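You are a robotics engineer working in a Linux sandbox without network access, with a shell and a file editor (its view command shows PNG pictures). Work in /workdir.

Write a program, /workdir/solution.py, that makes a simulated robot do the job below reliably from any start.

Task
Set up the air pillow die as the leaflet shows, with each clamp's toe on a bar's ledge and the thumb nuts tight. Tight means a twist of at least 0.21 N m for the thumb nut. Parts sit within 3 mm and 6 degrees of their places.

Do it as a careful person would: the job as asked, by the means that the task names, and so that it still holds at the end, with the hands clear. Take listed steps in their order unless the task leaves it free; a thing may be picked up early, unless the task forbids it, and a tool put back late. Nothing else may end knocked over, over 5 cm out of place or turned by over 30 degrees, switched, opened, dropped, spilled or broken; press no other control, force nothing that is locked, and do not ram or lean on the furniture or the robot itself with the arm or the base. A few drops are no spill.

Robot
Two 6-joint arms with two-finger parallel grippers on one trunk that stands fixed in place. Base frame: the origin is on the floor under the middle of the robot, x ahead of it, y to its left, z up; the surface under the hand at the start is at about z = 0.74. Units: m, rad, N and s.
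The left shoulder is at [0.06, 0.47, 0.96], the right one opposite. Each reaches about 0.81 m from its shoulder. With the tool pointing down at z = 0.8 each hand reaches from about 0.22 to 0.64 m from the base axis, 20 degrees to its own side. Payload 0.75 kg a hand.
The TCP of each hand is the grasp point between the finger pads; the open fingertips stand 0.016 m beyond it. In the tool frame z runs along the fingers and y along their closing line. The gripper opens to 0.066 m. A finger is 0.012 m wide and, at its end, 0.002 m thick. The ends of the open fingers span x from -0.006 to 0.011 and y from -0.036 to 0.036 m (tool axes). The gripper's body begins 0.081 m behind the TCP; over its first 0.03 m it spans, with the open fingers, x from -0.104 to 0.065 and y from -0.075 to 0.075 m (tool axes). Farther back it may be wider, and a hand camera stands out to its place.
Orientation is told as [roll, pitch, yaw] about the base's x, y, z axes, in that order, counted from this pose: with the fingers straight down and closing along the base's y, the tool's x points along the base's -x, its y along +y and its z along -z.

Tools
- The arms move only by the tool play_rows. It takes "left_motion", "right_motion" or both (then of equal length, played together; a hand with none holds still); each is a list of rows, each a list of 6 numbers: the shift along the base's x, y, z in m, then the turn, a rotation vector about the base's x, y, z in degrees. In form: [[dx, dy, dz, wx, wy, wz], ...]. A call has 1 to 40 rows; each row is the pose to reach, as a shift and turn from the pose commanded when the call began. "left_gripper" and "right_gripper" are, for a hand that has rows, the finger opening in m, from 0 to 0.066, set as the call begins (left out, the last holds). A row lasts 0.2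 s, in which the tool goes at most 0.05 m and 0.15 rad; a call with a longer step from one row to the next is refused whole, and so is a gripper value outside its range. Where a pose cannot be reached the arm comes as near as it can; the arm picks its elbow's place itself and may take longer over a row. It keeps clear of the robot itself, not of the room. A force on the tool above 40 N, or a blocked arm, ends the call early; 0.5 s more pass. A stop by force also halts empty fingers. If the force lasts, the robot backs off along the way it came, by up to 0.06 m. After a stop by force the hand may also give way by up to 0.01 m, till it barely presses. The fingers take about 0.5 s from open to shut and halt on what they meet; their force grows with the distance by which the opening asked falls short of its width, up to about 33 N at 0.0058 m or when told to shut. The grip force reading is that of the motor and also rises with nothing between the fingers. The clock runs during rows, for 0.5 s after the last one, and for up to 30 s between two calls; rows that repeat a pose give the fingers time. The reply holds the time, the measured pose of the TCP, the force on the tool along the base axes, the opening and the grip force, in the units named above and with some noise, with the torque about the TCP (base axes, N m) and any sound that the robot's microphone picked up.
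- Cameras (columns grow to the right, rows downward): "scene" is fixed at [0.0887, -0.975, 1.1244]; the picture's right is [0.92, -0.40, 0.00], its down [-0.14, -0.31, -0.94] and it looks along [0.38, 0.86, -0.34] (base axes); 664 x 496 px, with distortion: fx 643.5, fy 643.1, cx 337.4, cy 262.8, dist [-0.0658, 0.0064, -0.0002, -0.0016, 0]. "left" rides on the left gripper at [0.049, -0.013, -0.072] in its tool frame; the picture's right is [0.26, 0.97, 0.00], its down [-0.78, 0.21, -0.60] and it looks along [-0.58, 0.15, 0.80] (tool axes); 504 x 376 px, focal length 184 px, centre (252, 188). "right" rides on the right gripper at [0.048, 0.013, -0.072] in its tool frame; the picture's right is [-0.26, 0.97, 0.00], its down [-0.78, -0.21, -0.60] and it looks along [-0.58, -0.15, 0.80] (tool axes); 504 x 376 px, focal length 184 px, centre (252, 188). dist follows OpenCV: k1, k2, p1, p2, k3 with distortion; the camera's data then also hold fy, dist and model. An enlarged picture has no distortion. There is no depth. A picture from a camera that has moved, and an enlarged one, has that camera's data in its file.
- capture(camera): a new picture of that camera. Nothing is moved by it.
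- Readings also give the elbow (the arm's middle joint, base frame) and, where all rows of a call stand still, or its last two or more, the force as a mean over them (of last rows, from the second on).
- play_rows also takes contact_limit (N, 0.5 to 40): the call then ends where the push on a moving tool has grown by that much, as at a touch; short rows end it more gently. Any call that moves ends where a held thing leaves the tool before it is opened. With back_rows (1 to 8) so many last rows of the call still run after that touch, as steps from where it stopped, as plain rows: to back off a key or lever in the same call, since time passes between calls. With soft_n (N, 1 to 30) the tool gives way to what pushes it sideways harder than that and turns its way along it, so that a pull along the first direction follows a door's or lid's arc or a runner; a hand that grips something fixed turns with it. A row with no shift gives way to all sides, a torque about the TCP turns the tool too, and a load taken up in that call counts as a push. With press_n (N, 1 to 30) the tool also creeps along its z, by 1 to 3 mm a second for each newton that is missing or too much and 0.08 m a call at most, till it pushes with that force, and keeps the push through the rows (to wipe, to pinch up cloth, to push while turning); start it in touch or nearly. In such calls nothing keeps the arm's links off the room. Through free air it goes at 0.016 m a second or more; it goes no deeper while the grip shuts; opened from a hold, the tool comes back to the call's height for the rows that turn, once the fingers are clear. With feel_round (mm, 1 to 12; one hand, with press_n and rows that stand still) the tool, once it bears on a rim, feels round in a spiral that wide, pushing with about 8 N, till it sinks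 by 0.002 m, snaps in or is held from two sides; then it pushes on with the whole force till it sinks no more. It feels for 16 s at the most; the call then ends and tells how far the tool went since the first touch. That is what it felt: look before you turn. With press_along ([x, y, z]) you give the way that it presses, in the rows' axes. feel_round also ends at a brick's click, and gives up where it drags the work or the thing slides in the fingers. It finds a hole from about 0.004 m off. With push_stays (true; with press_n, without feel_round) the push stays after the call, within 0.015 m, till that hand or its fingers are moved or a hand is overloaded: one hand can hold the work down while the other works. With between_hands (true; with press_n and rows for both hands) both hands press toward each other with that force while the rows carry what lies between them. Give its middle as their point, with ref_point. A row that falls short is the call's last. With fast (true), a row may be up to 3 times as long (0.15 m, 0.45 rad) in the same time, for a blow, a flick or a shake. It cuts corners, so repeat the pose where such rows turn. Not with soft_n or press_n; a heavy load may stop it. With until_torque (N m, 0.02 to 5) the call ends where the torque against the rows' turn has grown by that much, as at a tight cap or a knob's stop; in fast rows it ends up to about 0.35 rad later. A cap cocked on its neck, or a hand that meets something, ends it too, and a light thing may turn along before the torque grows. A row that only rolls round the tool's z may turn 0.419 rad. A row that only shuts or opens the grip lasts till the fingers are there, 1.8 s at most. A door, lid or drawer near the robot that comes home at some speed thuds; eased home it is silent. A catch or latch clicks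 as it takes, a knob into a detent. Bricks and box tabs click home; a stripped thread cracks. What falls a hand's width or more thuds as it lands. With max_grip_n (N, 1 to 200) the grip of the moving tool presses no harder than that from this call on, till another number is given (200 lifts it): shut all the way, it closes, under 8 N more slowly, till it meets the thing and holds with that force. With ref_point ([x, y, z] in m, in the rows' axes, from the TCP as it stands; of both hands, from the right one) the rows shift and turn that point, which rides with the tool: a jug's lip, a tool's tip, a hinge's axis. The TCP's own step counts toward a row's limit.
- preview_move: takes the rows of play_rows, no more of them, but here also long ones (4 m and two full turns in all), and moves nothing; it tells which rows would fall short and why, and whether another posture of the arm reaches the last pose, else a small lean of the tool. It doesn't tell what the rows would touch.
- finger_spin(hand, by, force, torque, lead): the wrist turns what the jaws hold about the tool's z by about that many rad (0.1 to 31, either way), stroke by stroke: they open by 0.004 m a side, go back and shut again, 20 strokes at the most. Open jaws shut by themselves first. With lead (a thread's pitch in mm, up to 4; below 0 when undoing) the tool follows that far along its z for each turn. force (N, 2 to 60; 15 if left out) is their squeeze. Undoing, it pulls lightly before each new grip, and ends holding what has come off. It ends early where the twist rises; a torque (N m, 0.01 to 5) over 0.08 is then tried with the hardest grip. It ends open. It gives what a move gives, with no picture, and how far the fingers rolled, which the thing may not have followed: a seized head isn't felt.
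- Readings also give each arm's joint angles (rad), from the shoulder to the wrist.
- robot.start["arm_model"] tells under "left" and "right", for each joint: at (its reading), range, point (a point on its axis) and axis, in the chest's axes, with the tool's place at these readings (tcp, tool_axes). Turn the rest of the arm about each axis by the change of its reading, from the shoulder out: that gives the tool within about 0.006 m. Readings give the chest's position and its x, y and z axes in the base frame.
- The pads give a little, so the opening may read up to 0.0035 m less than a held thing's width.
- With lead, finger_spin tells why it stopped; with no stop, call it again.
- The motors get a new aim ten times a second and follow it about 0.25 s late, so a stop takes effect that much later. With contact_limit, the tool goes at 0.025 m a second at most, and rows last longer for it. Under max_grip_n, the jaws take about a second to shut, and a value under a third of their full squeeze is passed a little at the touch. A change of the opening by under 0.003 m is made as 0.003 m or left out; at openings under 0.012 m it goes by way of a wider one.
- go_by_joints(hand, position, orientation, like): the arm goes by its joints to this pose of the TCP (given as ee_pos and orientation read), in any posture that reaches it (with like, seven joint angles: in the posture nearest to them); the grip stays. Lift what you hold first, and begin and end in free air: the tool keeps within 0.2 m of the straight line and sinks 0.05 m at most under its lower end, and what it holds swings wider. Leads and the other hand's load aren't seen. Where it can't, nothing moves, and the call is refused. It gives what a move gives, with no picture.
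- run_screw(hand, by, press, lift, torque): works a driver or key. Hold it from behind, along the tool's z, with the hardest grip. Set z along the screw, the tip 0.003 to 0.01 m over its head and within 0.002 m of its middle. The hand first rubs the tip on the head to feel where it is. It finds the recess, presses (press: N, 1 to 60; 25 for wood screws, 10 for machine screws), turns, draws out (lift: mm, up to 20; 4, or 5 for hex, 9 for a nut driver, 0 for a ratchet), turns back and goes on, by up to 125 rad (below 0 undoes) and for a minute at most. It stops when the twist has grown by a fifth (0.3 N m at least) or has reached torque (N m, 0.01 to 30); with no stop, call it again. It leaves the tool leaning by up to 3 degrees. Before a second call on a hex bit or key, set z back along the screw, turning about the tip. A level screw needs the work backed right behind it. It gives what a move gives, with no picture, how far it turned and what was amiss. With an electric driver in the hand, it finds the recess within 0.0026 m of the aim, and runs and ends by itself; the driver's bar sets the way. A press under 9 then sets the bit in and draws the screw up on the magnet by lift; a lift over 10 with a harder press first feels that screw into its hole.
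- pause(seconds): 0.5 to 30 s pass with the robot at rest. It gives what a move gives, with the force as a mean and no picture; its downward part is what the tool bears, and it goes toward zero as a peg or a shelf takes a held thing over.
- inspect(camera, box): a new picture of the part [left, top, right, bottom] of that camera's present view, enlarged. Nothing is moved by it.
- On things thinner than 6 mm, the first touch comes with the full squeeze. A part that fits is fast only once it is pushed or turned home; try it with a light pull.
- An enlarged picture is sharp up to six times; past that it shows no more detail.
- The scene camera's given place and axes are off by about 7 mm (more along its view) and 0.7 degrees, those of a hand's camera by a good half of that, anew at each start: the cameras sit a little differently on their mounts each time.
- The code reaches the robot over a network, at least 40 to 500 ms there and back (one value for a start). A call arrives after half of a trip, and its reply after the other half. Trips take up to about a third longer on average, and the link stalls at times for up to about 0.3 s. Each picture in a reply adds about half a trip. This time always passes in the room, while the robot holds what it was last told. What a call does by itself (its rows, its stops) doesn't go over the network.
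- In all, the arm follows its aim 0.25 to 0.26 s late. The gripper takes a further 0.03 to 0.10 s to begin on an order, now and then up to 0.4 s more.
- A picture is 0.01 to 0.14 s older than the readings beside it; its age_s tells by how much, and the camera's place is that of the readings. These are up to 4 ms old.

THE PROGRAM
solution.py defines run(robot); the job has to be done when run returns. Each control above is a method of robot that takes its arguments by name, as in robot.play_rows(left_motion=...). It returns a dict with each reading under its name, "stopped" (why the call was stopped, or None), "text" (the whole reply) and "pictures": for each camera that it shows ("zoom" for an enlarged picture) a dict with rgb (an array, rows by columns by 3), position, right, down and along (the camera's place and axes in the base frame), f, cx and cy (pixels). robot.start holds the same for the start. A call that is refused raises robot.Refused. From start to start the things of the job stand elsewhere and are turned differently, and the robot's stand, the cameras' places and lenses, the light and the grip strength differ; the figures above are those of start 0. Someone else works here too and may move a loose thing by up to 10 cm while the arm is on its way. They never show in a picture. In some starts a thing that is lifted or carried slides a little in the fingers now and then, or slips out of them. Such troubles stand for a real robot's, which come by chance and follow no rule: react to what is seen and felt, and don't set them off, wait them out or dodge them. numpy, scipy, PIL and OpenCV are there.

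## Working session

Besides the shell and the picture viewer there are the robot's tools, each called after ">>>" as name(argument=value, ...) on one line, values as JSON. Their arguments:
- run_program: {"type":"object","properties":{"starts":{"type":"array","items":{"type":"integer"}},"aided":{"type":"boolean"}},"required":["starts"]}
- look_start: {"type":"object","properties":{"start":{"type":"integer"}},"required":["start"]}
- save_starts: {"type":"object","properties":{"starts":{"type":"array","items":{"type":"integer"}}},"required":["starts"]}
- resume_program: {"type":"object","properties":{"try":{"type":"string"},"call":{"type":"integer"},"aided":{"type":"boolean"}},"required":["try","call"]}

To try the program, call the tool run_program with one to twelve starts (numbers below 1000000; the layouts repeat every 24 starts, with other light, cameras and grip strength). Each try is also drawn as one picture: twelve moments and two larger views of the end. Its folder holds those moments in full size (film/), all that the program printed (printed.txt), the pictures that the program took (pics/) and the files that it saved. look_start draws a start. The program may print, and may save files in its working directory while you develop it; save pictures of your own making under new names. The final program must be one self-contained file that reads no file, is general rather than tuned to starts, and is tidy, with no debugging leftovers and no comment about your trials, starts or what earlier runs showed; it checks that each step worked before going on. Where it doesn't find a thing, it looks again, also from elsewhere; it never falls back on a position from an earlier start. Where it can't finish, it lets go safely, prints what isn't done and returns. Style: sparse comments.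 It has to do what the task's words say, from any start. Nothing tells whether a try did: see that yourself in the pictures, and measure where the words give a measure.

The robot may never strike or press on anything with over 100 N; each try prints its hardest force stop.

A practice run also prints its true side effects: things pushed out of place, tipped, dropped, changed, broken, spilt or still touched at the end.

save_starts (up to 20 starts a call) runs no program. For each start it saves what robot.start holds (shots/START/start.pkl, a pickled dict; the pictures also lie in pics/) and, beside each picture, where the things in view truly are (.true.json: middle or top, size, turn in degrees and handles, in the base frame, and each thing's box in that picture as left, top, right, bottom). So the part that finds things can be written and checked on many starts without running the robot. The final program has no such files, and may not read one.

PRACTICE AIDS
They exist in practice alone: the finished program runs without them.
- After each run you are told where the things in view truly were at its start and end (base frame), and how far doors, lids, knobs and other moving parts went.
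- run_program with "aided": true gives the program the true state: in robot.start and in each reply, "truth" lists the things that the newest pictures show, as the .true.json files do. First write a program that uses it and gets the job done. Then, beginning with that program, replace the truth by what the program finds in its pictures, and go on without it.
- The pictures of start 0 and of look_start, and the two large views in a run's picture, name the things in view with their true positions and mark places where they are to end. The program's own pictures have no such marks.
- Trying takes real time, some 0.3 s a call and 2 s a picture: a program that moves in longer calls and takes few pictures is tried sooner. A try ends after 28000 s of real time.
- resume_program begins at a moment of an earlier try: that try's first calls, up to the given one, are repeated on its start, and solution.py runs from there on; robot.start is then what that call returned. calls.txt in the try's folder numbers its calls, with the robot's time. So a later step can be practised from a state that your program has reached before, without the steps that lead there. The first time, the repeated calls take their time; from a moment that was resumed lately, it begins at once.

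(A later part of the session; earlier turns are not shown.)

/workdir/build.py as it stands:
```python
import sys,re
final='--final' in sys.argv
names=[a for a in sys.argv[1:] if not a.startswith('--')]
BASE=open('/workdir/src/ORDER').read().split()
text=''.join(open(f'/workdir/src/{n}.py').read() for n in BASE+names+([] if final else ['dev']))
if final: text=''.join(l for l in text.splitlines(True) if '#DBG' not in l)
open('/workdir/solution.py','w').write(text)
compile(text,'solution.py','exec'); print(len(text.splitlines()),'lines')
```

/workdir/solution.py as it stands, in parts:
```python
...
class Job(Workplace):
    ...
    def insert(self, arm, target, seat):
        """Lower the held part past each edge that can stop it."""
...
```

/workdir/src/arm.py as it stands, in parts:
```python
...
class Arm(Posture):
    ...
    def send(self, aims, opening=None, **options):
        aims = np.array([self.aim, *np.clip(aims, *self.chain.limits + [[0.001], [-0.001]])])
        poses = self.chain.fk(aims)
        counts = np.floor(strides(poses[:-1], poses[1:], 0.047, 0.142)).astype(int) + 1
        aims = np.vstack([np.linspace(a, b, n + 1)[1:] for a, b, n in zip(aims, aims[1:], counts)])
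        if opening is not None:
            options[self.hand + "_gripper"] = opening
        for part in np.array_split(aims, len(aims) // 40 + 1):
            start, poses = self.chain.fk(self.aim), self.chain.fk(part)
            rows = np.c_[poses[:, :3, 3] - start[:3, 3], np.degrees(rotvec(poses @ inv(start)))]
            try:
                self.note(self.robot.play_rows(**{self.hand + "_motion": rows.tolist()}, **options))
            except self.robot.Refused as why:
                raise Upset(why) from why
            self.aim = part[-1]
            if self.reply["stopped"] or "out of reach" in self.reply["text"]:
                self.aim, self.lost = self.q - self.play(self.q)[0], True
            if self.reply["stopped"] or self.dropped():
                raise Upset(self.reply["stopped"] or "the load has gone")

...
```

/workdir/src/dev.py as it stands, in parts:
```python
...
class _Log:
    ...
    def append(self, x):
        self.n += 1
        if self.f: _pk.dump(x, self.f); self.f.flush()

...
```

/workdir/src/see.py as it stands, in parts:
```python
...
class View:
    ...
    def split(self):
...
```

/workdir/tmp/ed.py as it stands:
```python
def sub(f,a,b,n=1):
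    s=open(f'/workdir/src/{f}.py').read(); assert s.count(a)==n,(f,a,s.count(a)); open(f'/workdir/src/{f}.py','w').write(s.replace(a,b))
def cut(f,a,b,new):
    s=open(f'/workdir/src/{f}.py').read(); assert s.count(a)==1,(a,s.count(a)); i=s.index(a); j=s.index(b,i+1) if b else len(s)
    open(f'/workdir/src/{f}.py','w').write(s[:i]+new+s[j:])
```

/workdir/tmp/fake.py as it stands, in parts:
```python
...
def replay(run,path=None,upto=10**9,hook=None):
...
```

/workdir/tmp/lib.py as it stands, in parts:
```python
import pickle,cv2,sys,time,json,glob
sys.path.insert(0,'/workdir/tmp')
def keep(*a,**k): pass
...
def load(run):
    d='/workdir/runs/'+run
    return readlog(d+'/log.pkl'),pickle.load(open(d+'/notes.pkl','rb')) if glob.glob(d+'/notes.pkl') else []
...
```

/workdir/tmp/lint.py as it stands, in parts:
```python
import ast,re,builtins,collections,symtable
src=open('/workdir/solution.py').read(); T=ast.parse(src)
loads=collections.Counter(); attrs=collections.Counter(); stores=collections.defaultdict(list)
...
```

>>> resume_program(try="038_start163", call=766)

```text
start 163: the program ran to its end; ended at 1258 s after 7 calls; force stops 0; side effects: none; picture: runs/044_start163/film.png
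truly, at the start (base frame, m): corner electrode middle [0.353, 0.255, 0.756], turned -137.0 degrees; corner electrode middle [0.511, 0.383, 0.756], turned -35.0 degrees; corner electrode middle [0.457, 0.293, 0.756], turned 175.0 degrees; corner electrode middle [0.63, 0.432, 0.756], turned 107.0 degrees; long bar electrode middle [0.263, 0.178, 0.756], turned -90.0 degrees; toe clamp middle [0.644, -0.287, 0.745], turned -131.0 degrees; short bar electrode middle [0.567, 0.29, 0.756], turned -171.0 degrees; toe clamp middle [0.618, -0.114, 0.745], turned 175.0 degrees; long bar electrode middle [0.249, 0.038, 0.756], turned -77.0 degrees; toe clamp middle [0.474, -0.213, 0.745], turned -67.0 degrees; short bar electrode middle [0.325, 0.436, 0.756], turned 59.0 degrees; toe clamp middle [0.518, -0.289, 0.745], turned 35.0 degrees; valve ring electrode middle [0.392, -0.164, 0.753], turned 178.0 degrees; spot electrode middle [0.438, -0.354, 0.753], turned 93.0 degrees; spot electrode middle [0.24, -0.06, 0.753], turned 10.0 degrees; thumb nut middle [0.581, -0.381, 0.747], turned 162.0 degrees
truly, at the end (base frame, m): corner electrode middle [0.471, -0.031, 0.766], turned -90.0 degrees; corner electrode middle [0.472, 0.131, 0.766], turned -1.0 degrees; corner electrode middle [0.369, 0.131, 0.766], turned 90.0 degrees; corner electrode middle [0.369, -0.031, 0.766], turned -180.0 degrees; long bar electrode middle [0.484, 0.05, 0.766], turned -90.0 degrees; toe clamp middle [0.42, -0.072, 0.761], turned 179.0 degrees; short bar electrode middle [0.42, -0.043, 0.766], turned -180.0 degrees; toe clamp middle [0.328, 0.05, 0.761], turned 90.0 degrees; long bar electrode middle [0.357, 0.05, 0.766], turned 90.0 degrees; toe clamp middle [0.512, 0.05, 0.761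], turned -90.0 degrees; short bar electrode middle [0.42, 0.142, 0.766], turned 0.0 degrees; toe clamp middle [0.421, 0.171, 0.761], turned 0.0 degrees; valve ring electrode middle [0.42, 0.09, 0.769], turned 136.0 degrees; spot electrode middle [0.42, 0.0, 0.769], turned -171.0 degrees; spot electrode middle [0.42, 0.038, 0.769], turned 90.0 degrees; thumb nut middle [0.581, -0.381, 0.747], turned 162.0 degrees
[-0.42 -0.05 -0.76] [ 0.26 -0.02 -0.01]
[-0.42 -0.04 -0.76] [ 0.25 -0.03 -0.01]
Traceback (most recent call last):
  File "solution.py", line 2418, in run
    _run(Logged(robot))
    ~~~~^^^^^^^^^^^^^^^
  File "solution.py", line 2345, in run
    print(job.calibrate(job.arms[0]), job.arms[0].base[:3, 3], len(job.arms[0].sights))
          ~~~~~~~~~~~~~^^^^^^^^^^^^^
  File "solution.py", line 1352, in calibrate
    dbg("cal", arm.hand, view.plate, slant[0], arm.q)  #DBG
                                     ^^^^^
NameError: name 'slant' is not defined. Did you mean: 'plan'?

calls 8 real 9 cpu 2 MB 134
```

```bash
cd /workdir/tmp && python - <<'EOF'
from ed import *
sub('move','view.plate, slant[0], arm.q)','view.plate, arm.q)')
EOF
cd /workdir && python build.py job --final && python tmp/lint.py | grep -v "undefined top"; grep -n "dbg\|DBG\|open(\|pickle\|truth" solution.py; cp solution.py old/final_a.py; rm -rf old/src_final_a; cp -r src old/src_final_a; df -h /workdir | tail -1; du -sh runs
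python - <<'EOF'
import sys,io,contextlib
sys.path.insert(0,'/workdir/tmp')
from fake import *
m=replay('038_start170',path='/workdir/solution.py',upto=150)
EOF
```

```text
2279 lines
long lines []
comments 14
/dev/vda        252G  9.2G   73G  12% /
7.5G	runs
stopped: end
```

>>> run_program(starts=[171,172,173,174,175,176,177,178,179,180,181,182])

```text
start 171: the program ran to its end; ended at 2328 s after 1546 calls; force stops 0; side effects: none; picture: runs/045_start171/film.png
truly, at the start (base frame, m): corner electrode middle [0.697, 0.234, 0.756], turned -84.0 degrees; corner electrode middle [0.668, 0.148, 0.756], turned 137.0 degrees; corner electrode middle [0.587, 0.199, 0.756], turned 75.0 degrees; corner electrode middle [0.578, 0.377, 0.756], turned 73.0 degrees; long bar electrode middle [0.36, 0.182, 0.756], turned -37.0 degrees; toe clamp middle [0.433, -0.231, 0.745], turned -118.0 degrees; short bar electrode middle [0.412, 0.386, 0.756], turned -164.0 degrees; toe clamp middle [0.337, -0.181, 0.745], turned 172.0 degrees; long bar electrode middle [0.469, 0.184, 0.756], turned -106.0 degrees; toe clamp middle [0.741, -0.325, 0.745], turned 134.0 degrees; short bar electrode middle [0.626, 0.268, 0.756], turned -151.0 degrees; toe clamp middle [0.501, -0.255, 0.745], turned -6.0 degrees; valve ring electrode middle [0.513, -0.329, 0.753], turned -81.0 degrees; spot electrode middle [0.335, -0.341, 0.753], turned -72.0 degrees; spot electrode middle [0.577, -0.247, 0.753], turned -133.0 degrees; thumb nut middle [0.468, -0.445, 0.747], turned -67.0 degrees
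truly, at the end (base frame, m): corner electrode middle [0.468, 0.03, 0.766], turned 92.0 degrees; corner electrode middle [0.468, -0.131, 0.766], turned 179.0 degrees; corner electrode middle [0.571, -0.131, 0.766], turned -90.0 degrees; corner electrode middle [0.572, 0.031, 0.766], turned 0.0 degrees; long bar electrode middle [0.583, -0.05, 0.766], turned -91.0 degrees; toe clamp middle [0.428, -0.05, 0.761], turned 90.0 degrees; short bar electrode middle [0.52, 0.043, 0.766], turned 0.0 degrees; toe clamp middle [0.52, 0.071, 0.761], turned 0.0 degrees; long bar electrode middle [0.457, -0.051, 0.766], turned 90.0 degrees; toe clamp middle [0.521, -0.172, 0.761], turned -180.0 degrees; short bar electrode middle [0.52, -0.143, 0.766], turned 180.0 degrees; toe clamp middle [0.611, -0.05, 0.761], turned -92.0 degrees; valve ring electrode middle [0.52, -0.01, 0.769], turned -3.0 degrees; spot electrode middle [0.52, -0.1, 0.769], turned 20.0 degrees; spot electrode middle [0.52, -0.062, 0.769], turned -118.0 degrees; thumb nut middle [0.52, 0.082, 0.773], turned -60.0 degrees
The die is set up and its nuts are tight.

start 172: the program ran to its end; ended at 2157 s after 1335 calls; force stops 0; side effects: none; picture: runs/045_start172/film.png
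truly, at the start (base frame, m): corner electrode middle [0.454, 0.237, 0.756], turned -90.0 degrees; corner electrode middle [0.61, 0.018, 0.756], turned -4.0 degrees; corner electrode middle [0.673, 0.158, 0.756], turned 118.0 degrees; corner electrode middle [0.392, 0.253, 0.756], turned 98.0 degrees; long bar electrode middle [0.254, 0.096, 0.756], turned -82.0 degrees; toe clamp middle [0.479, -0.312, 0.745], turned -110.0 degrees; short bar electrode middle [0.34, 0.158, 0.756], turned -63.0 degrees; toe clamp middle [0.423, -0.537, 0.745], turned -20.0 degrees; long bar electrode middle [0.536, 0.174, 0.756], turned -92.0 degrees; toe clamp middle [0.288, -0.312, 0.745], turned -111.0 degrees; short bar electrode middle [0.407, 0.137, 0.756], turned -139.0 degrees; toe clamp middle [0.266, -0.47, 0.745], turned 118.0 degrees; valve ring electrode middle [0.597, -0.209, 0.753], turned -21.0 degrees; spot electrode middle [0.25, -0.075, 0.753], turned 106.0 degrees; spot electrode middle [0.42, -0.435, 0.753], turned -53.0 degrees; thumb nut middle [0.551, -0.287, 0.747], turned -77.0 degrees
truly, at the end (base frame, m): corner electrode middle [0.471, -0.182, 0.766], turned -91.0 degrees; corner electrode middle [0.368, -0.019, 0.766], turned 91.0 degrees; corner electrode middle [0.368, -0.181, 0.766], turned 178.0 degrees; corner electrode middle [0.471, -0.019, 0.766], turned 0.0 degrees; long bar electrode middle [0.484, -0.1, 0.766], turned -90.0 degrees; toe clamp middle [0.513, -0.1, 0.761], turned -90.0 degrees; short bar electrode middle [0.419, -0.193, 0.766], turned -180.0 degrees; toe clamp middle [0.42, 0.022, 0.761], turned 0.0 degrees; long bar electrode middle [0.356, -0.1, 0.766], turned 90.0 degrees; toe clamp middle [0.42, -0.222, 0.761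], turned -180.0 degrees; short bar electrode middle [0.42, -0.008, 0.766], turned 0.0 degrees; toe clamp middle [0.329, -0.1, 0.761], turned 90.0 degrees; valve ring electrode middle [0.42, -0.061, 0.769], turned 8.0 degrees; spot electrode middle [0.42, -0.15, 0.769], turned -7.0 degrees; spot electrode middle [0.42, -0.113, 0.769], turned -11.0 degrees; thumb nut middle [0.42, 0.032, 0.773], turned -121.0 degrees
The die is set up and its nuts are tight.

start 173: the program ran to its end; ended at 2600 s after 1488 calls; force stops 1, the hardest at 40 N; side effects: none; picture: runs/045_start173/film.png
truly, at the start (base frame, m): corner electrode middle [0.52, 0.468, 0.756], turned 87.0 degrees; corner electrode middle [0.69, 0.098, 0.756], turned -96.0 degrees; corner electrode middle [0.616, 0.266, 0.756], turned -100.0 degrees; corner electrode middle [0.703, 0.2, 0.756], turned 108.0 degrees; long bar electrode middle [0.366, 0.238, 0.756], turned 94.0 degrees; toe clamp middle [0.74, -0.362, 0.745], turned -18.0 degrees; short bar electrode middle [0.588, 0.341, 0.756], turned -97.0 degrees; toe clamp middle [0.593, -0.334, 0.745], turned -14.0 degrees; long bar electrode middle [0.707, 0.378, 0.756], turned -96.0 degrees; toe clamp middle [0.372, 0.009, 0.745], turned 162.0 degrees; short bar electrode middle [0.349, 0.075, 0.756], turned -28.0 degrees; toe clamp middle [0.425, -0.157, 0.745], turned -157.0 degrees; valve ring electrode middle [0.368, -0.368, 0.753], turned 135.0 degrees; spot electrode middle [0.362, -0.14, 0.753], turned -9.0 degrees; spot electrode middle [0.368, -0.094, 0.753], turned -81.0 degrees; thumb nut middle [0.664, -0.135, 0.747], turned -118.0 degrees
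truly, at the end (base frame, m): corner electrode middle [0.572, 0.131, 0.766], turned -2.0 degrees; corner electrode middle [0.468, -0.031, 0.766], turned 180.0 degrees; corner electrode middle [0.572, -0.031, 0.766], turned -89.0 degrees; corner electrode middle [0.469, 0.132, 0.766], turned 89.0 degrees; long bar electrode middle [0.583, 0.05, 0.766], turned -90.0 degrees; toe clamp middle [0.521, -0.071, 0.761], turned 180.0 degrees; short bar electrode middle [0.52, -0.043, 0.766], turned 180.0 degrees; toe clamp middle [0.428, 0.05, 0.761], turned 90.0 degrees; long bar electrode middle [0.457, 0.049, 0.766], turned 90.0 degrees; toe clamp middle [0.519, 0.172, 0.761], turned 0.0 degrees; short bar electrode middle [0.521, 0.143, 0.766], turned 0.0 degrees; toe clamp middle [0.612, 0.049, 0.761], turned -89.0 degrees; valve ring electrode middle [0.52, 0.089, 0.769], turned -165.0 degrees; spot electrode middle [0.52, 0.0, 0.769], turned -61.0 degrees; spot electrode middle [0.52, 0.038, 0.769], turned -81.0 degrees; thumb nut middle [0.52, -0.082, 0.773], turned -172.0 degrees
The die is set up and its nuts are tight.

start 174: the program ran to its end; ended at 2453 s after 1447 calls; force stops 0; side effects: none; picture: runs/045_start174/film.png
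truly, at the start (base frame, m): corner electrode middle [0.619, 0.373, 0.756], turned -113.0 degrees; corner electrode middle [0.726, 0.487, 0.756], turned 151.0 degrees; corner electrode middle [0.712, 0.392, 0.756], turned -46.0 degrees; corner electrode middle [0.451, 0.343, 0.756], turned 18.0 degrees; long bar electrode middle [0.408, 0.52, 0.756], turned -16.0 degrees; toe clamp middle [0.363, -0.29, 0.745], turned 85.0 degrees; short bar electrode middle [0.535, 0.51, 0.756], turned 54.0 degrees; toe clamp middle [0.457, -0.132, 0.745], turned 63.0 degrees; long bar electrode middle [0.377, 0.442, 0.756], turned 171.0 degrees; toe clamp middle [0.479, -0.287, 0.745], turned 34.0 degrees; short bar electrode middle [0.685, 0.287, 0.756], turned -27.0 degrees; toe clamp middle [0.537, -0.172, 0.745], turned 129.0 degrees; valve ring electrode middle [0.591, -0.279, 0.753], turned 29.0 degrees; spot electrode middle [0.421, -0.188, 0.753], turned 70.0 degrees; spot electrode middle [0.372, -0.065, 0.753], turned 143.0 degrees; thumb nut middle [0.34, -0.237, 0.747], turned 96.0 degrees
truly, at the end (base frame, m): corner electrode middle [0.571, 0.019, 0.766], turned -90.0 degrees; corner electrode middle [0.468, 0.019, 0.766], turned 179.0 degrees; corner electrode middle [0.469, 0.181, 0.766], turned 90.0 degrees; long bar electrode middle [0.457, 0.099, 0.766], turned 90.0 degrees; toe clamp middle [0.612, 0.1, 0.761], turned -90.0 degrees; short bar electrode middle [0.52, 0.192, 0.766], turned 0.0 degrees; toe clamp middle [0.428, 0.099, 0.761], turned 90.0 degrees; long bar electrode middle [0.584, 0.1, 0.766], turned -90.0 degrees; short bar electrode middle [0.519, 0.007, 0.766], turned 180.0 degrees; toe clamp middle [0.52, -0.022, 0.761], turned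 -180.0 degrees; valve ring electrode middle [0.52, 0.14, 0.769], turned 99.0 degrees; spot electrode middle [0.52, 0.05, 0.769], turned 11.0 degrees; spot electrode middle [0.52, 0.088, 0.769], turned 160.0 degrees; thumb nut middle [0.622, 0.1, 0.773], turned 80.0 degrees; thumb nut middle [0.418, 0.1, 0.773], turned 17.0 degrees; thumb nut middle [0.52, -0.032, 0.773], turned 56.0 degrees
The die is set up and its nuts are tight.

start 175: the program ran to its end; ended at 2385 s after 1412 calls; force stops 1, the hardest at 52 N; side effects: none; picture: runs/045_start175/film.png
truly, at the start (base frame, m): corner electrode middle [0.626, 0.256, 0.756], turned 42.0 degrees; corner electrode middle [0.53, 0.42, 0.756], turned 57.0 degrees; corner electrode middle [0.302, 0.164, 0.756], turned -141.0 degrees; corner electrode middle [0.496, 0.296, 0.756], turned -68.0 degrees; long bar electrode middle [0.3, 0.285, 0.756], turned 80.0 degrees; toe clamp middle [0.555, -0.324, 0.745], turned 73.0 degrees; short bar electrode middle [0.581, 0.18, 0.756], turned 139.0 degrees; toe clamp middle [0.647, -0.391, 0.745], turned 66.0 degrees; long bar electrode middle [0.399, 0.257, 0.756], turned 71.0 degrees; toe clamp middle [0.699, -0.522, 0.745], turned 32.0 degrees; short bar electrode middle [0.645, 0.1, 0.756], turned 39.0 degrees; toe clamp middle [0.46, -0.315, 0.745], turned -122.0 degrees; valve ring electrode middle [0.347, -0.28, 0.753], turned 60.0 degrees; spot electrode middle [0.493, -0.255, 0.753], turned 104.0 degrees; spot electrode middle [0.754, -0.462, 0.753], turned 114.0 degrees; thumb nut middle [0.674, -0.236, 0.747], turned -174.0 degrees
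truly, at the end (base frame, m): corner electrode middle [0.521, 0.032, 0.766], turned 0.0 degrees; corner electrode middle [0.521, -0.132, 0.766], turned -90.0 degrees; corner electrode middle [0.418, 0.031, 0.766], turned 90.0 degrees; corner electrode middle [0.418, -0.131, 0.766], turned 180.0 degrees; long bar electrode middle [0.534, -0.05, 0.766], turned -90.0 degrees; toe clamp middle [0.47, 0.071, 0.761], turned 0.0 degrees; short bar electrode middle [0.469, 0.043, 0.766], turned 0.0 degrees; toe clamp middle [0.379, -0.05, 0.761], turned 90.0 degrees; long bar electrode middle [0.407, -0.049, 0.766], turned 90.0 degrees; toe clamp middle [0.47, -0.173, 0.761], turned -180.0 degrees; short bar electrode middle [0.47, -0.143, 0.766], turned -180.0 degrees; toe clamp middle [0.562, -0.049, 0.761], turned -90.0 degrees; valve ring electrode middle [0.47, -0.01, 0.769], turned 4.0 degrees; spot electrode middle [0.47, -0.062, 0.769], turned 117.0 degrees; spot electrode middle [0.47, -0.1, 0.769], turned 114.0 degrees; thumb nut middle [0.368, -0.05, 0.773], turned -163.0 degrees
The die is set up and its nuts are tight.

start 176: the program ran to its end; ended at 1500 s after 823 calls; force stops 0; side effects: none; picture: runs/045_start176/film.png
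truly, at the start (base frame, m): corner electrode middle [0.622, 0.353, 0.756], turned 178.0 degrees; corner electrode middle [0.535, 0.304, 0.756], turned -151.0 degrees; corner electrode middle [0.5, 0.38, 0.756], turned -37.0 degrees; corner electrode middle [0.348, 0.476, 0.756], turned -169.0 degrees; long bar electrode middle [0.34, 0.341, 0.756], turned -153.0 degrees; toe clamp middle [0.544, -0.442, 0.745], turned -77.0 degrees; short bar electrode middle [0.442, 0.293, 0.756], turned 63.0 degrees; toe clamp middle [0.296, -0.006, 0.745], turned 97.0 degrees; long bar electrode middle [0.297, 0.191, 0.756], turned -69.0 degrees; toe clamp middle [0.583, -0.246, 0.745], turned -8.0 degrees; short bar electrode middle [0.564, 0.243, 0.756], turned 14.0 degrees; toe clamp middle [0.536, -0.321, 0.745], turned 46.0 degrees; valve ring electrode middle [0.41, -0.272, 0.753], turned 38.0 degrees; spot electrode middle [0.501, -0.222, 0.753], turned -168.0 degrees; spot electrode middle [0.324, -0.18, 0.753], turned -133.0 degrees; thumb nut middle [0.34, -0.289, 0.747], turned -10.0 degrees
truly, at the end (base frame, m): corner electrode middle [0.419, -0.031, 0.766], turned -180.0 degrees; corner electrode middle [0.42, 0.131, 0.766], turned 90.0 degrees; corner electrode middle [0.52, 0.132, 0.766], turned 3.0 degrees; corner electrode middle [0.521, -0.031, 0.766], turned -89.0 degrees; long bar electrode middle [0.534, 0.049, 0.766], turned -90.0 degrees; toe clamp middle [0.544, -0.442, 0.745], turned -77.0 degrees; short bar electrode middle [0.442, 0.293, 0.756], turned 63.0 degrees; toe clamp middle [0.296, -0.006, 0.745], turned 97.0 degrees; long bar electrode middle [0.297, 0.191, 0.756], turned -69.0 degrees; toe clamp middle [0.583, -0.246, 0.745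], turned -8.0 degrees; short bar electrode middle [0.564, 0.243, 0.756], turned 14.0 degrees; toe clamp middle [0.536, -0.321, 0.745], turned 46.0 degrees; valve ring electrode middle [0.469, 0.09, 0.769], turned -20.0 degrees; spot electrode middle [0.47, 0.038, 0.769], turned 167.0 degrees; spot electrode middle [0.47, 0.0, 0.769], turned 154.0 degrees; thumb nut middle [0.34, -0.289, 0.747], turned -10.0 degrees
Not done: long bars, short bars, toe clamps, thumb nuts.

start 177: the program ran to its end; ended at 3140 s after 1960 calls; force stops 0; side effects: none; picture: runs/045_start177/film.png
truly, at the start (base frame, m): corner electrode middle [0.596, 0.466, 0.756], turned -177.0 degrees; corner electrode middle [0.734, 0.515, 0.756], turned 47.0 degrees; corner electrode middle [0.789, 0.367, 0.756], turned -14.0 degrees; corner electrode middle [0.625, 0.356, 0.756], turned 38.0 degrees; long bar electrode middle [0.716, 0.215, 0.756], turned -30.0 degrees; toe clamp middle [0.56, -0.408, 0.745], turned -32.0 degrees; short bar electrode middle [0.403, 0.427, 0.756], turned 170.0 degrees; toe clamp middle [0.475, -0.179, 0.745], turned -176.0 degrees; long bar electrode middle [0.5, 0.318, 0.756], turned 81.0 degrees; toe clamp middle [0.558, -0.132, 0.745], turned -17.0 degrees; short bar electrode middle [0.428, 0.34, 0.756], turned 172.0 degrees; toe clamp middle [0.486, -0.269, 0.745], turned -111.0 degrees; valve ring electrode middle [0.746, -0.314, 0.753], turned 143.0 degrees; spot electrode middle [0.383, -0.392, 0.753], turned 132.0 degrees; spot electrode middle [0.422, -0.136, 0.753], turned 168.0 degrees; thumb nut middle [0.385, -0.275, 0.747], turned 27.0 degrees
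truly, at the end (base frame, m): corner electrode middle [0.622, -0.031, 0.766], turned -89.0 degrees; corner electrode middle [0.518, 0.131, 0.766], turned 91.0 degrees; corner electrode middle [0.518, -0.031, 0.766], turned 178.0 degrees; corner electrode middle [0.621, 0.131, 0.766], turned 0.0 degrees; long bar electrode middle [0.507, 0.05, 0.766], turned 90.0 degrees; toe clamp middle [0.479, 0.051, 0.761], turned 90.0 degrees; short bar electrode middle [0.569, 0.143, 0.766], turned 0.0 degrees; toe clamp middle [0.662, 0.05, 0.761], turned -90.0 degrees; long bar electrode middle [0.632, 0.05, 0.766], turned -90.0 degrees; toe clamp middle [0.57, -0.071, 0.761], turned 179.0 degrees; short bar electrode middle [0.57, -0.043, 0.766], turned -180.0 degrees; toe clamp middle [0.57, 0.172, 0.761], turned 1.0 degrees; valve ring electrode middle [0.569, 0.09, 0.769], turned -92.0 degrees; spot electrode middle [0.57, 0.0, 0.769], turned -103.0 degrees; spot electrode middle [0.571, 0.038, 0.769], turned -146.0 degrees; thumb nut middle [0.57, 0.182, 0.773], turned 79.0 degrees
The die is set up and its nuts are tight.

start 178: the program ran to its end; ended at 2034 s after 1292 calls; force stops 0; side effects: none; picture: runs/045_start178/film.png
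truly, at the start (base frame, m): corner electrode middle [0.629, 0.349, 0.756], turned 92.0 degrees; corner electrode middle [0.628, 0.056, 0.756], turned -177.0 degrees; corner electrode middle [0.574, 0.437, 0.756], turned 94.0 degrees; corner electrode middle [0.704, 0.352, 0.756], turned -97.0 degrees; long bar electrode middle [0.431, 0.25, 0.756], turned -89.0 degrees; toe clamp middle [0.519, -0.265, 0.745], turned 113.0 degrees; short bar electrode middle [0.386, 0.439, 0.756], turned 93.0 degrees; toe clamp middle [0.513, -0.517, 0.745], turned -66.0 degrees; long bar electrode middle [0.508, 0.263, 0.756], turned 114.0 degrees; toe clamp middle [0.477, -0.185, 0.745], turned -10.0 degrees; short bar electrode middle [0.619, 0.207, 0.756], turned -168.0 degrees; toe clamp middle [0.302, -0.241, 0.745], turned 129.0 degrees; valve ring electrode middle [0.627, -0.257, 0.753], turned 152.0 degrees; spot electrode middle [0.316, 0.007, 0.753], turned -148.0 degrees; spot electrode middle [0.336, -0.294, 0.753], turned 167.0 degrees; thumb nut middle [0.482, -0.448, 0.747], turned -153.0 degrees
truly, at the end (base frame, m): corner electrode middle [0.521, -0.081, 0.766], turned -90.0 degrees; corner electrode middle [0.418, -0.081, 0.766], turned 179.0 degrees; corner electrode middle [0.522, 0.081, 0.766], turned 0.0 degrees; corner electrode middle [0.419, 0.082, 0.766], turned 88.0 degrees; long bar electrode middle [0.534, 0.001, 0.766], turned -90.0 degrees; toe clamp middle [0.378, 0.0, 0.761], turned 90.0 degrees; short bar electrode middle [0.471, 0.092, 0.766], turned 0.0 degrees; toe clamp middle [0.47, 0.122, 0.761], turned 0.0 degrees; long bar electrode middle [0.407, 0.0, 0.766], turned 90.0 degrees; toe clamp middle [0.561, 0.001, 0.761], turned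 -91.0 degrees; short bar electrode middle [0.469, -0.092, 0.766], turned -180.0 degrees; toe clamp middle [0.47, -0.121, 0.761], turned 180.0 degrees; valve ring electrode middle [0.471, 0.04, 0.769], turned -176.0 degrees; spot electrode middle [0.47, -0.012, 0.769], turned -159.0 degrees; spot electrode middle [0.47, -0.05, 0.769], turned 107.0 degrees; thumb nut middle [0.47, 0.132, 0.773], turned -54.0 degrees
The die is set up and its nuts are tight.

start 179: the program ran to its end; ended at 1972 s after 1222 calls; force stops 0; side effects: none; picture: runs/045_start179/film.png
truly, at the start (base frame, m): corner electrode middle [0.616, 0.342, 0.756], turned 3.0 degrees; corner electrode middle [0.498, 0.36, 0.756], turned 8.0 degrees; corner electrode middle [0.478, 0.445, 0.756], turned -82.0 degrees; corner electrode middle [0.603, 0.495, 0.756], turned 60.0 degrees; long bar electrode middle [0.256, 0.204, 0.756], turned 60.0 degrees; toe clamp middle [0.384, -0.393, 0.745], turned -44.0 degrees; short bar electrode middle [0.319, 0.464, 0.756], turned 164.0 degrees; toe clamp middle [0.532, -0.124, 0.745], turned -67.0 degrees; long bar electrode middle [0.365, 0.356, 0.756], turned 134.0 degrees; toe clamp middle [0.272, -0.169, 0.745], turned -159.0 degrees; short bar electrode middle [0.612, 0.08, 0.756], turned -87.0 degrees; toe clamp middle [0.319, -0.281, 0.745], turned 71.0 degrees; valve ring electrode middle [0.268, -0.095, 0.753], turned -83.0 degrees; spot electrode middle [0.484, -0.424, 0.753], turned -101.0 degrees; spot electrode middle [0.574, -0.213, 0.753], turned 162.0 degrees; thumb nut middle [0.262, 0.0, 0.747], turned 1.0 degrees
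truly, at the end (base frame, m): corner electrode middle [0.471, 0.019, 0.766], turned -90.0 degrees; corner electrode middle [0.472, 0.18, 0.766], turned -2.0 degrees; corner electrode middle [0.369, 0.181, 0.766], turned 90.0 degrees; corner electrode middle [0.368, 0.019, 0.766], turned 180.0 degrees; long bar electrode middle [0.357, 0.099, 0.766], turned 90.0 degrees; toe clamp middle [0.42, 0.221, 0.761], turned 0.0 degrees; short bar electrode middle [0.42, 0.193, 0.766], turned 0.0 degrees; toe clamp middle [0.328, 0.1, 0.761], turned 90.0 degrees; long bar electrode middle [0.483, 0.099, 0.766], turned -90.0 degrees; toe clamp middle [0.421, -0.021, 0.761], turned 180.0 degrees; short bar electrode middle [0.42, 0.006, 0.766], turned 180.0 degrees; toe clamp middle [0.513, 0.099, 0.761], turned -90.0 degrees; valve ring electrode middle [0.42, 0.141, 0.769], turned 41.0 degrees; spot electrode middle [0.42, 0.05, 0.769], turned -4.0 degrees; spot electrode middle [0.42, 0.088, 0.769], turned -138.0 degrees; thumb nut middle [0.522, 0.1, 0.773], turned 168.0 degrees
The die is set up and its nuts are tight.

start 180: the program ran to its end; ended at 2101 s after 1401 calls; force stops 0; side effects: none; picture: runs/045_start180/film.png
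truly, at the start (base frame, m): corner electrode middle [0.586, 0.365, 0.756], turned 62.0 degrees; corner electrode middle [0.513, 0.325, 0.756], turned -71.0 degrees; corner electrode middle [0.689, 0.131, 0.756], turned -128.0 degrees; corner electrode middle [0.538, 0.233, 0.756], turned -122.0 degrees; long bar electrode middle [0.385, 0.181, 0.756], turned -107.0 degrees; toe clamp middle [0.581, -0.3, 0.745], turned 169.0 degrees; short bar electrode middle [0.538, 0.17, 0.756], turned 2.0 degrees; toe clamp middle [0.339, -0.127, 0.745], turned 30.0 degrees; long bar electrode middle [0.454, 0.222, 0.756], turned 97.0 degrees; toe clamp middle [0.587, -0.44, 0.745], turned -154.0 degrees; short bar electrode middle [0.339, 0.017, 0.756], turned 75.0 degrees; toe clamp middle [0.706, -0.163, 0.745], turned -113.0 degrees; valve ring electrode middle [0.47, -0.464, 0.753], turned 38.0 degrees; spot electrode middle [0.418, -0.405, 0.753], turned -108.0 degrees; spot electrode middle [0.438, -0.339, 0.753], turned 28.0 degrees; thumb nut middle [0.508, -0.547, 0.747], turned -113.0 degrees
truly, at the end (base frame, m): corner electrode middle [0.571, 0.031, 0.766], turned 0.0 degrees; corner electrode middle [0.571, -0.131, 0.766], turned -90.0 degrees; corner electrode middle [0.468, -0.131, 0.766], turned 179.0 degrees; corner electrode middle [0.468, 0.031, 0.766], turned 90.0 degrees; long bar electrode middle [0.583, -0.05, 0.766], turned -90.0 degrees; toe clamp middle [0.428, -0.05, 0.761], turned 90.0 degrees; short bar electrode middle [0.52, 0.043, 0.766], turned 0.0 degrees; toe clamp middle [0.613, -0.05, 0.761], turned -90.0 degrees; long bar electrode middle [0.457, -0.05, 0.766], turned 90.0 degrees; toe clamp middle [0.52, 0.071, 0.761], turned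 0.0 degrees; short bar electrode middle [0.52, -0.143, 0.766], turned 180.0 degrees; toe clamp middle [0.52, -0.171, 0.761], turned -180.0 degrees; valve ring electrode middle [0.521, -0.01, 0.769], turned 19.0 degrees; spot electrode middle [0.52, -0.1, 0.769], turned -133.0 degrees; spot electrode middle [0.52, -0.062, 0.769], turned -7.0 degrees; thumb nut middle [0.418, -0.05, 0.773], turned -14.0 degrees
The die is set up and its nuts are tight.

start 181: the program ran to its end; ended at 2530 s after 1744 calls; force stops 0; side effects: none; picture: runs/045_start181/film.png
truly, at the start (base frame, m): corner electrode middle [0.644, 0.427, 0.756], turned 53.0 degrees; corner electrode middle [0.689, 0.213, 0.756], turned 116.0 degrees; corner electrode middle [0.461, 0.45, 0.756], turned -146.0 degrees; corner electrode middle [0.662, 0.349, 0.756], turned -139.0 degrees; long bar electrode middle [0.382, 0.337, 0.756], turned 111.0 degrees; toe clamp middle [0.344, -0.178, 0.745], turned 21.0 degrees; short bar electrode middle [0.576, 0.35, 0.756], turned -143.0 degrees; toe clamp middle [0.5, -0.381, 0.745], turned -23.0 degrees; long bar electrode middle [0.484, 0.269, 0.756], turned -89.0 degrees; toe clamp middle [0.398, -0.364, 0.745], turned 85.0 degrees; short bar electrode middle [0.363, 0.182, 0.756], turned -105.0 degrees; toe clamp middle [0.674, -0.226, 0.745], turned 134.0 degrees; valve ring electrode middle [0.489, -0.223, 0.753], turned -180.0 degrees; spot electrode middle [0.352, -0.119, 0.753], turned 104.0 degrees; spot electrode middle [0.713, -0.34, 0.753], turned 5.0 degrees; thumb nut middle [0.664, -0.314, 0.747], turned -63.0 degrees
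truly, at the end (base frame, m): corner electrode middle [0.571, 0.081, 0.766], turned 0.0 degrees; corner electrode middle [0.469, -0.082, 0.766], turned 180.0 degrees; corner electrode middle [0.572, -0.08, 0.766], turned -88.0 degrees; corner electrode middle [0.469, 0.081, 0.766], turned 90.0 degrees; long bar electrode middle [0.457, 0.0, 0.766], turned 90.0 degrees; toe clamp middle [0.612, -0.001, 0.761], turned -89.0 degrees; short bar electrode middle [0.52, -0.093, 0.766], turned -180.0 degrees; toe clamp middle [0.52, 0.122, 0.761], turned 0.0 degrees; long bar electrode middle [0.582, 0.001, 0.766], turned -90.0 degrees; toe clamp middle [0.429, 0.0, 0.761], turned 90.0 degrees; short bar electrode middle [0.52, 0.093, 0.766], turned 0.0 degrees; toe clamp middle [0.52, -0.123, 0.761], turned -180.0 degrees; valve ring electrode middle [0.52, 0.04, 0.769], turned -103.0 degrees; spot electrode middle [0.52, -0.012, 0.769], turned 152.0 degrees; spot electrode middle [0.52, -0.05, 0.769], turned 17.0 degrees; thumb nut middle [0.52, -0.132, 0.773], turned -86.0 degrees
The die is set up and its nuts are tight.

start 182: the program ran to its end; ended at 2185 s after 1360 calls; force stops 0; side effects: none; picture: runs/045_start182/film.png
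truly, at the start (base frame, m): corner electrode middle [0.658, 0.122, 0.756], turned 17.0 degrees; corner electrode middle [0.287, -0.084, 0.756], turned 122.0 degrees; corner electrode middle [0.483, 0.331, 0.756], turned 8.0 degrees; corner electrode middle [0.543, 0.119, 0.756], turned 174.0 degrees; long bar electrode middle [0.296, 0.129, 0.756], turned 64.0 degrees; toe clamp middle [0.296, -0.202, 0.745], turned 46.0 degrees; short bar electrode middle [0.494, 0.242, 0.756], turned 178.0 degrees; toe clamp middle [0.719, -0.333, 0.745], turned 180.0 degrees; long bar electrode middle [0.356, 0.314, 0.756], turned 76.0 degrees; toe clamp middle [0.409, -0.55, 0.745], turned 178.0 degrees; short bar electrode middle [0.47, 0.151, 0.756], turned 140.0 degrees; toe clamp middle [0.475, -0.569, 0.745], turned -24.0 degrees; valve ring electrode middle [0.407, -0.324, 0.753], turned 125.0 degrees; spot electrode middle [0.527, -0.335, 0.753], turned -177.0 degrees; spot electrode middle [0.339, -0.331, 0.753], turned 130.0 degrees; thumb nut middle [0.608, -0.621, 0.747], turned 151.0 degrees
truly, at the end (base frame, m): corner electrode middle [0.521, -0.019, 0.766], turned 0.0 degrees; corner electrode middle [0.521, -0.182, 0.766], turned -90.0 degrees; corner electrode middle [0.418, -0.181, 0.766], turned 179.0 degrees; corner electrode middle [0.418, -0.02, 0.766], turned 92.0 degrees; long bar electrode middle [0.533, -0.1, 0.766], turned -90.0 degrees; toe clamp middle [0.47, 0.021, 0.761], turned -1.0 degrees; short bar electrode middle [0.47, -0.007, 0.766], turned 0.0 degrees; toe clamp middle [0.47, -0.222, 0.761], turned 180.0 degrees; long bar electrode middle [0.408, -0.1, 0.766], turned 90.0 degrees; toe clamp middle [0.378, -0.1, 0.761], turned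 90.0 degrees; short bar electrode middle [0.47, -0.193, 0.766], turned 180.0 degrees; toe clamp middle [0.562, -0.1, 0.761], turned -91.0 degrees; valve ring electrode middle [0.47, -0.061, 0.769], turned 106.0 degrees; spot electrode middle [0.469, -0.112, 0.769], turned -153.0 degrees; spot electrode middle [0.47, -0.15, 0.769], turned 147.0 degrees; thumb nut middle [0.572, -0.1, 0.773], turned 113.0 degrees
The die is set up and its nuts are tight.
```

```bash
cd /workdir && ls runs/045_start176 && ls runs/045_start176/pics | wc -l && ls runs/045_start176/pics | tail -8 && awk '{print $1,$2,$4,$5,$6,$7,$8}' runs/045_start176/calls.txt | tail -150 | tr '\n' ';' | sed 's/play_rows/P/g; s/capture/C/g; s/inspect/I/g; s/  */ /g' | cut -c1-3000
```

```text
calls.txt
film
film.png
pics
printed.txt
solution.py
824
877_right.json
877_right.png
879_right.json
879_right.png
881_right.json
881_right.png
883_right.json
883_right.png
674 1182.5 P ;675 1182.6 C ;676 1183.0 I ;677 1188.6 P ;678 1188.8 C ;679 1189.2 I ;680 1201.2 P ;681 1201.3 C ;682 1203.4 P ;683 1203.6 C ;684 1203.9 I ;685 1207.9 I ;686 1212.2 P ;687 1212.4 C ;688 1212.7 I ;689 1219.0 P ;690 1219.1 C ;691 1219.5 I ;692 1223.4 I ;693 1226.9 P ;694 1227.0 C ;695 1227.4 I ;696 1233.3 P ;697 1233.4 C ;698 1233.8 I ;699 1240.5 P ;700 1240.6 C ;701 1244.2 P ;702 1244.3 C ;703 1247.9 P ;704 1248.0 C ;705 1250.7 P ;706 1250.8 C ;707 1251.2 I ;708 1255.5 I ;709 1261.7 P ;710 1261.8 C ;711 1264.7 P ;712 1264.8 C ;713 1268.4 P ;714 1268.5 C ;715 1272.8 P ;716 1272.9 C ;717 1277.2 P ;718 1277.3 C ;719 1284.6 P ;720 1284.7 C ;721 1289.9 P ;722 1290.0 C ;723 1291.8 P ;724 1299.5 P ;725 1299.6 C ;726 1300.0 I ;727 1301.8 I ;728 1305.8 P ;729 1306.0 C ;730 1306.3 I ;731 1311.0 I ;732 1321.9 P ;733 1322.0 C ;734 1326.3 P ;735 1326.4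 C ;736 1328.8 P ;737 1328.9 C ;738 1335.0 P ;739 1335.1 C ;740 1342.2 P ;741 1342.4 C ;742 1347.5 P ;743 1347.6 C ;744 1352.6 P ;745 1352.7 C ;746 1355.7 P ;747 1355.9 C ;748 1360.5 P ;749 1363.8 P ;750 1363.9 C ;751 1364.3 I ;752 1368.2 P ;753 1368.4 C ;754 1368.6 I ;755 1371.0 P ;756 1371.1 C ;757 1371.4 I ;758 1374.3 P ;759 1374.5 C ;760 1374.7 I ;761 1377.7 P ;762 1383.4 P ;763 1383.6 C ;764 1389.5 P ;765 1392.9 P ;766 1393.1 C ;767 1396.3 P ;768 1396.4 C ;769 1396.8 I ;770 1397.4 I ;771 1401.8 P ;772 1406.3 P ;773 1406.4 C ;774 1406.8 I ;775 1409.4 P ;776 1409.5 C ;777 1413.8 P ;778 1414.0 C ;779 1418.0 P ;780 1420.8 P ;781 1420.9 C ;782 1425.0 P ;783 1425.1 C ;784 1428.6 P ;785 1428.8 C ;786 1430.7 P ;787 1430.8 C ;788 1434.5 P ;789 1434.6 C ;790 1438.0 P ;791 1438.2 C ;792 1438.8 I ;793 1443.2 P ;794 1443.3 C ;795 1443.6 I ;796 1449.1 P ;797 1449.2 C ;798 1453.1 P ;799 1453.2 C ;800 1456.3 P ;801 1456.4 C ;802 1459.5 P ;803 1459.6 C ;804 1463.7 P ;805 1463.8 C ;806 1467.1 P ;807 1467.2 C ;808 1469.5 P ;809 1469.6 C ;810 1474.1 P ;811 1474.2 C ;812 1475.9 P ;813 1476.0 C ;814 1476.5 I ;815 1483.2 P ;816 1483.3 C ;817 1487.2 P ;818 1487.3 C ;819 1490.3 P ;820 1490.5 C ;821 1495.3 P ;822 1495.5 C ;823 1500.3 P ;
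```

View /workdir/runs/045_start176/film.png

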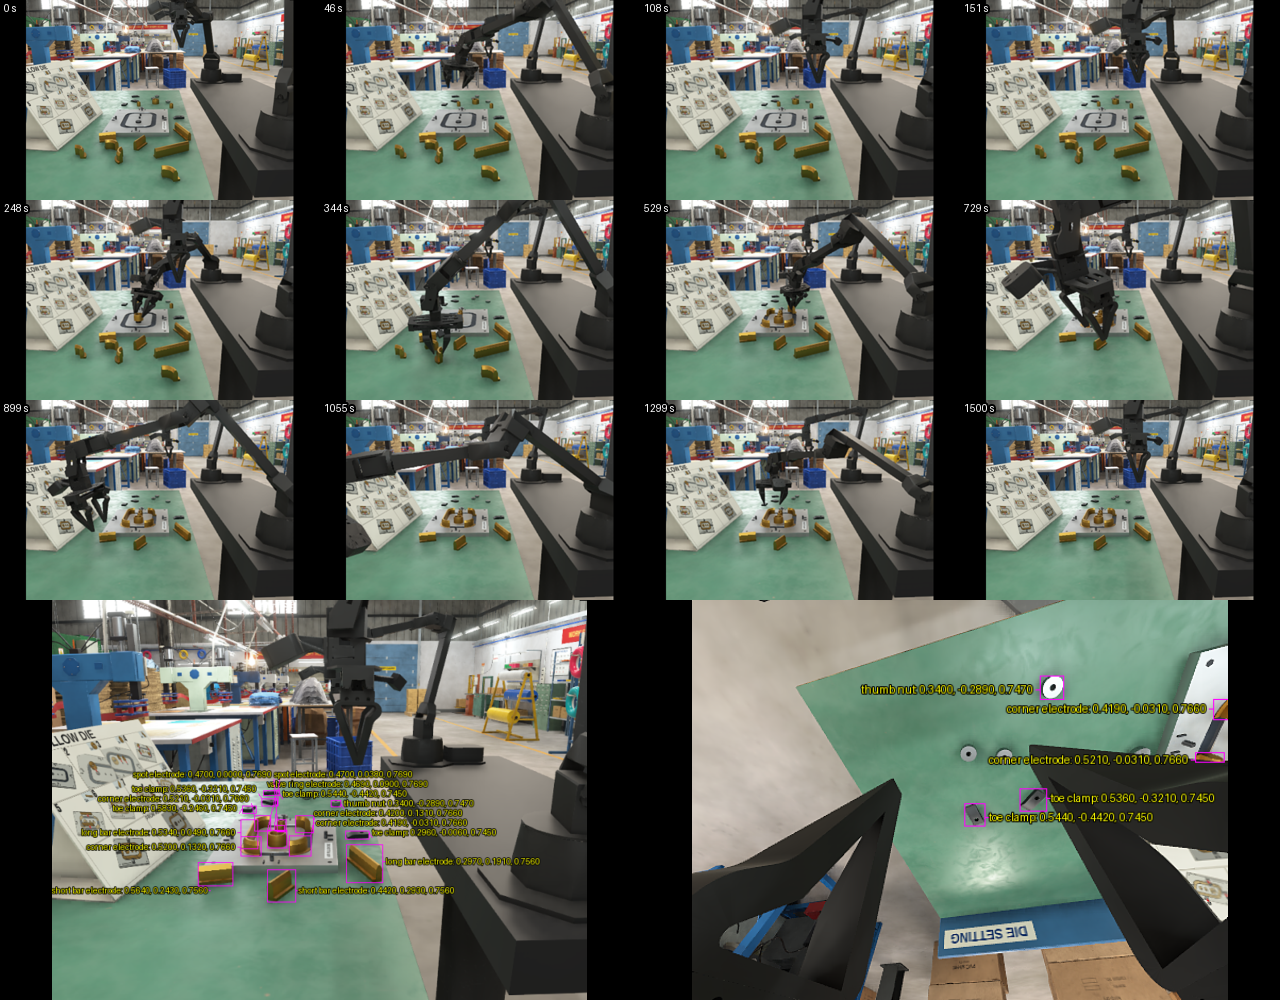

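```bash
cd /workdir && cat runs/045_start176/pics/883_right.json | head -c 900; echo; ls runs/045_start176/pics | grep zoom | grep png | wc -l; ls runs/045_start176/pics | grep png | tr '\n' ' ' | sed 's/.png//g; s/_left/L/g; s/_right/R/g; s/_zoom/z/g' | cut -c1-2600; echo; awk '{print $1,$2,$4}' runs/045_start176/calls.txt | sed -n 440,520p | tr '\n' ';' | sed 's/play_rows/P/g; s/capture/C/g; s/inspect/I/g'
```

```text
{"position": [0.6775, -0.6124, 0.9002], "right": [0.5829, -0.8119, 0.031], "down": [-0.7487, -0.522, 0.4087], "along": [-0.3156, -0.2615, -0.9121], "f": 183.8, "cx": 252.0, "cy": 188.0, "age_s": 0.023}
186
000L 000R 000_scene 004L 006z 008L 011L 014L 015z 016z 017z 018z 019z 022L 023z 024z 025z 026z 027z 028z 031L 032z 033z 036L 039R 040z 043R 045R 048R 049z 052R 053z 056R 057z 058z 059z 062R 066L 067z 068z 069z 071L 072z 074z 076L 077z 081R 082z 083z 084z 087R 088z 089z 090z 093R 095R 096z 099R 101R 102z 103z 108L 109z 111L 112z 116R 117z 119R 123L 124z 128R 131R 134L 137L 139L 140z 142L 143z 146L 148L 149z 151L 155R 156z 159z 165z 167R 168z 180R 181z 183R 184z 189z 197z 199R 200z 207R 208z 211R 212z 214z 220z 222R 223z 232R 233z 235R 236z 237z 238z 241R 242z 244R 245z 247R 248z 251L 252z 255z 260z 262L 263z 264z 278L 279z 281L 282z 284z 289z 291L 292z 300R 301z 303z 308z 310R 311z 323R 324z 327L 328z 331z 340L 341z 342z 344L 345z 347L 348z 351L 352z 354L 355z 357z 362z 364L 365z 366z 373L 374z 376L 377z 379z 384z 386L 387z 398L 399z 401L 402z 404z 408z 410L 411z 449z 464L 465z 467L 468z 470L 471z 473L 474z 476L 477z 479L 480z 483L 484z 486L 487z 488z 490L 491z 492z 493z 495L 496z 499L 500z 501z 503L 504z 505z 507L 508z 510L 511z 512z 515L 517L 520R 522R 524R 525z 527R 529R 531R 534L 535z 538L 540L 541z 543L 545L 546z 548L 549z 551L 552z 554L 555z 558L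 559z 561L 562z 564L 566L 567z 569L 570z 572L 573z 575L 576z 579L 580z 582L 584L 585z 587L 588z 590L 591z 593L 594z 596L 597z 599L 600z 603L 604z 606L 607z 609L 610z 612L 614L 616L 617z 619L 622L 624L 625z 626z 628L 630L 631z 633L 635L 638R 641L 642z 644L 647L 648z 650L 651z 652z 654L 655z 657L 660R 661z 662z 664R 665z 668L 670L 673L 676R 678R 679z 682L 685R 687R 689R 692R 694R 696R 698R 700R 702R 703z 705R 707R 709R 711R 714L 715z 717L 718z 720L 722L 725L 726z 728L 730L 732L 733z 735L 736z 738L 740L 741z 742z 744L 745z 747L 748z 749z 751L 752z 755L 756z 758L 760L 762L 764L 765z 766z 768L 770L 772L 774L 776L 778L 780L 784L 785z 786z 788L 789z 790z 792L 794L 796L 798L 800L 802L 804L 806L 809R 810z 813R 814z 816R 817z 819R 820z 823L 826R 828R 829z 830z 833L 834z 836L 838L 841R 843R 845R 847R 849R 851R 852z 855R 856z 858R 860R 862R 864R 866R 868R 870R 872R 874R 875z 877R 879R 881R 883R 

440 663.1 C;441 663.5 I;442 668.4 I;443 677.0 P;444 677.1 C;445 677.5 I;446 682.1 I;447 686.7 I;448 689.9 P;449 690.1 C;450 690.5 I;451 698.0 P;452 698.2 C;453 698.6 I;454 702.9 I;455 706.5 P;456 706.6 C;457 707.0 I;458 711.0 I;459 714.7 P;460 714.8 C;461 715.2 I;462 721.5 P;463 721.7 C;464 722.0 I;465 722.5 I;466 728.6 P;467 728.8 C;468 730.8 P;469 731.0 C;470 734.0 P;471 736.8 P;472 736.9 C;473 739.2 P;474 739.4 C;475 742.9 P;476 743.0 C;477 743.4 I;478 747.0 P;479 747.1 C;480 750.0 P;481 750.1 C;482 753.0 P;483 753.1 C;484 757.6 P;485 760.8 P;486 760.9 C;487 761.3 I;488 767.0 P;489 767.2 C;490 773.1 P;491 773.2 C;492 773.6 I;493 779.3 P;494 779.5 C;495 781.8 P;496 781.9 C;497 782.2 I;498 787.7 P;499 787.8 C;500 788.1 I;501 794.3 P;502 794.5 C;503 794.9 I;504 800.6 P;505 800.7 C;506 801.1 I;507 808.0 P;508 808.2 C;509 808.5 I;510 813.9 P;511 814.0 C;512 814.4 I;513 820.1 P;514 820.2 C;515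 822.5 P;516 822.6 C;517 823.2 I;518 829.1 P;519 829.2 C;520 829.6 I;
```

```bash
cd /workdir && cat > tmp/v176.py <<'EOF'
import json,glob,cv2,numpy as np
d='/workdir/runs/045_start176/pics/'
P=np.array([0.297,0.191,0.756]); out=[]
for f in sorted(glob.glob(d+'*.json')):
    j=json.load(open(f))
    if 'scene' in f: continue
    R=np.array([j['right'],j['down'],j['along']]); c=R@(P-j['position'])
    if c[2]<0.05: continue
    uv=c[:2]/c[2]*j['f']+[j['cx'],j['cy']]
    if 'zoom' in f and 100<uv[0]<2*j['cx']-100 and 40<uv[1]<2*j['cy']-40: out.append(f[:-5])
print([o.split('/')[-1] for o in out])
ims=[]
for o in out[:20]:
    im=cv2.resize(cv2.imread(o+'.png'),(336,251)); cv2.putText(im,o.split('/')[-1][:3],(4,18),0,0.6,(0,0,255),2); ims.append(im)
while len(ims)%4: ims.append(np.zeros_like(ims[0]))
cv2.imwrite('/workdir/tmp/a.png',np.vstack([np.hstack(ims[i:i+4]) for i in range(0,len(ims),4)]))
EOF
python tmp/v176.py
```

```text
['032_zoom', '033_zoom', '077_zoom', '102_zoom', '109_zoom', '156_zoom', '159_zoom', '165_zoom', '212_zoom', '292_zoom', '301_zoom', '308_zoom', '365_zoom', '487_zoom', '496_zoom', '552_zoom', '617_zoom', '655_zoom', '679_zoom', '733_zoom', '736_zoom', '745_zoom', '752_zoom', '756_zoom', '765_zoom']
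```

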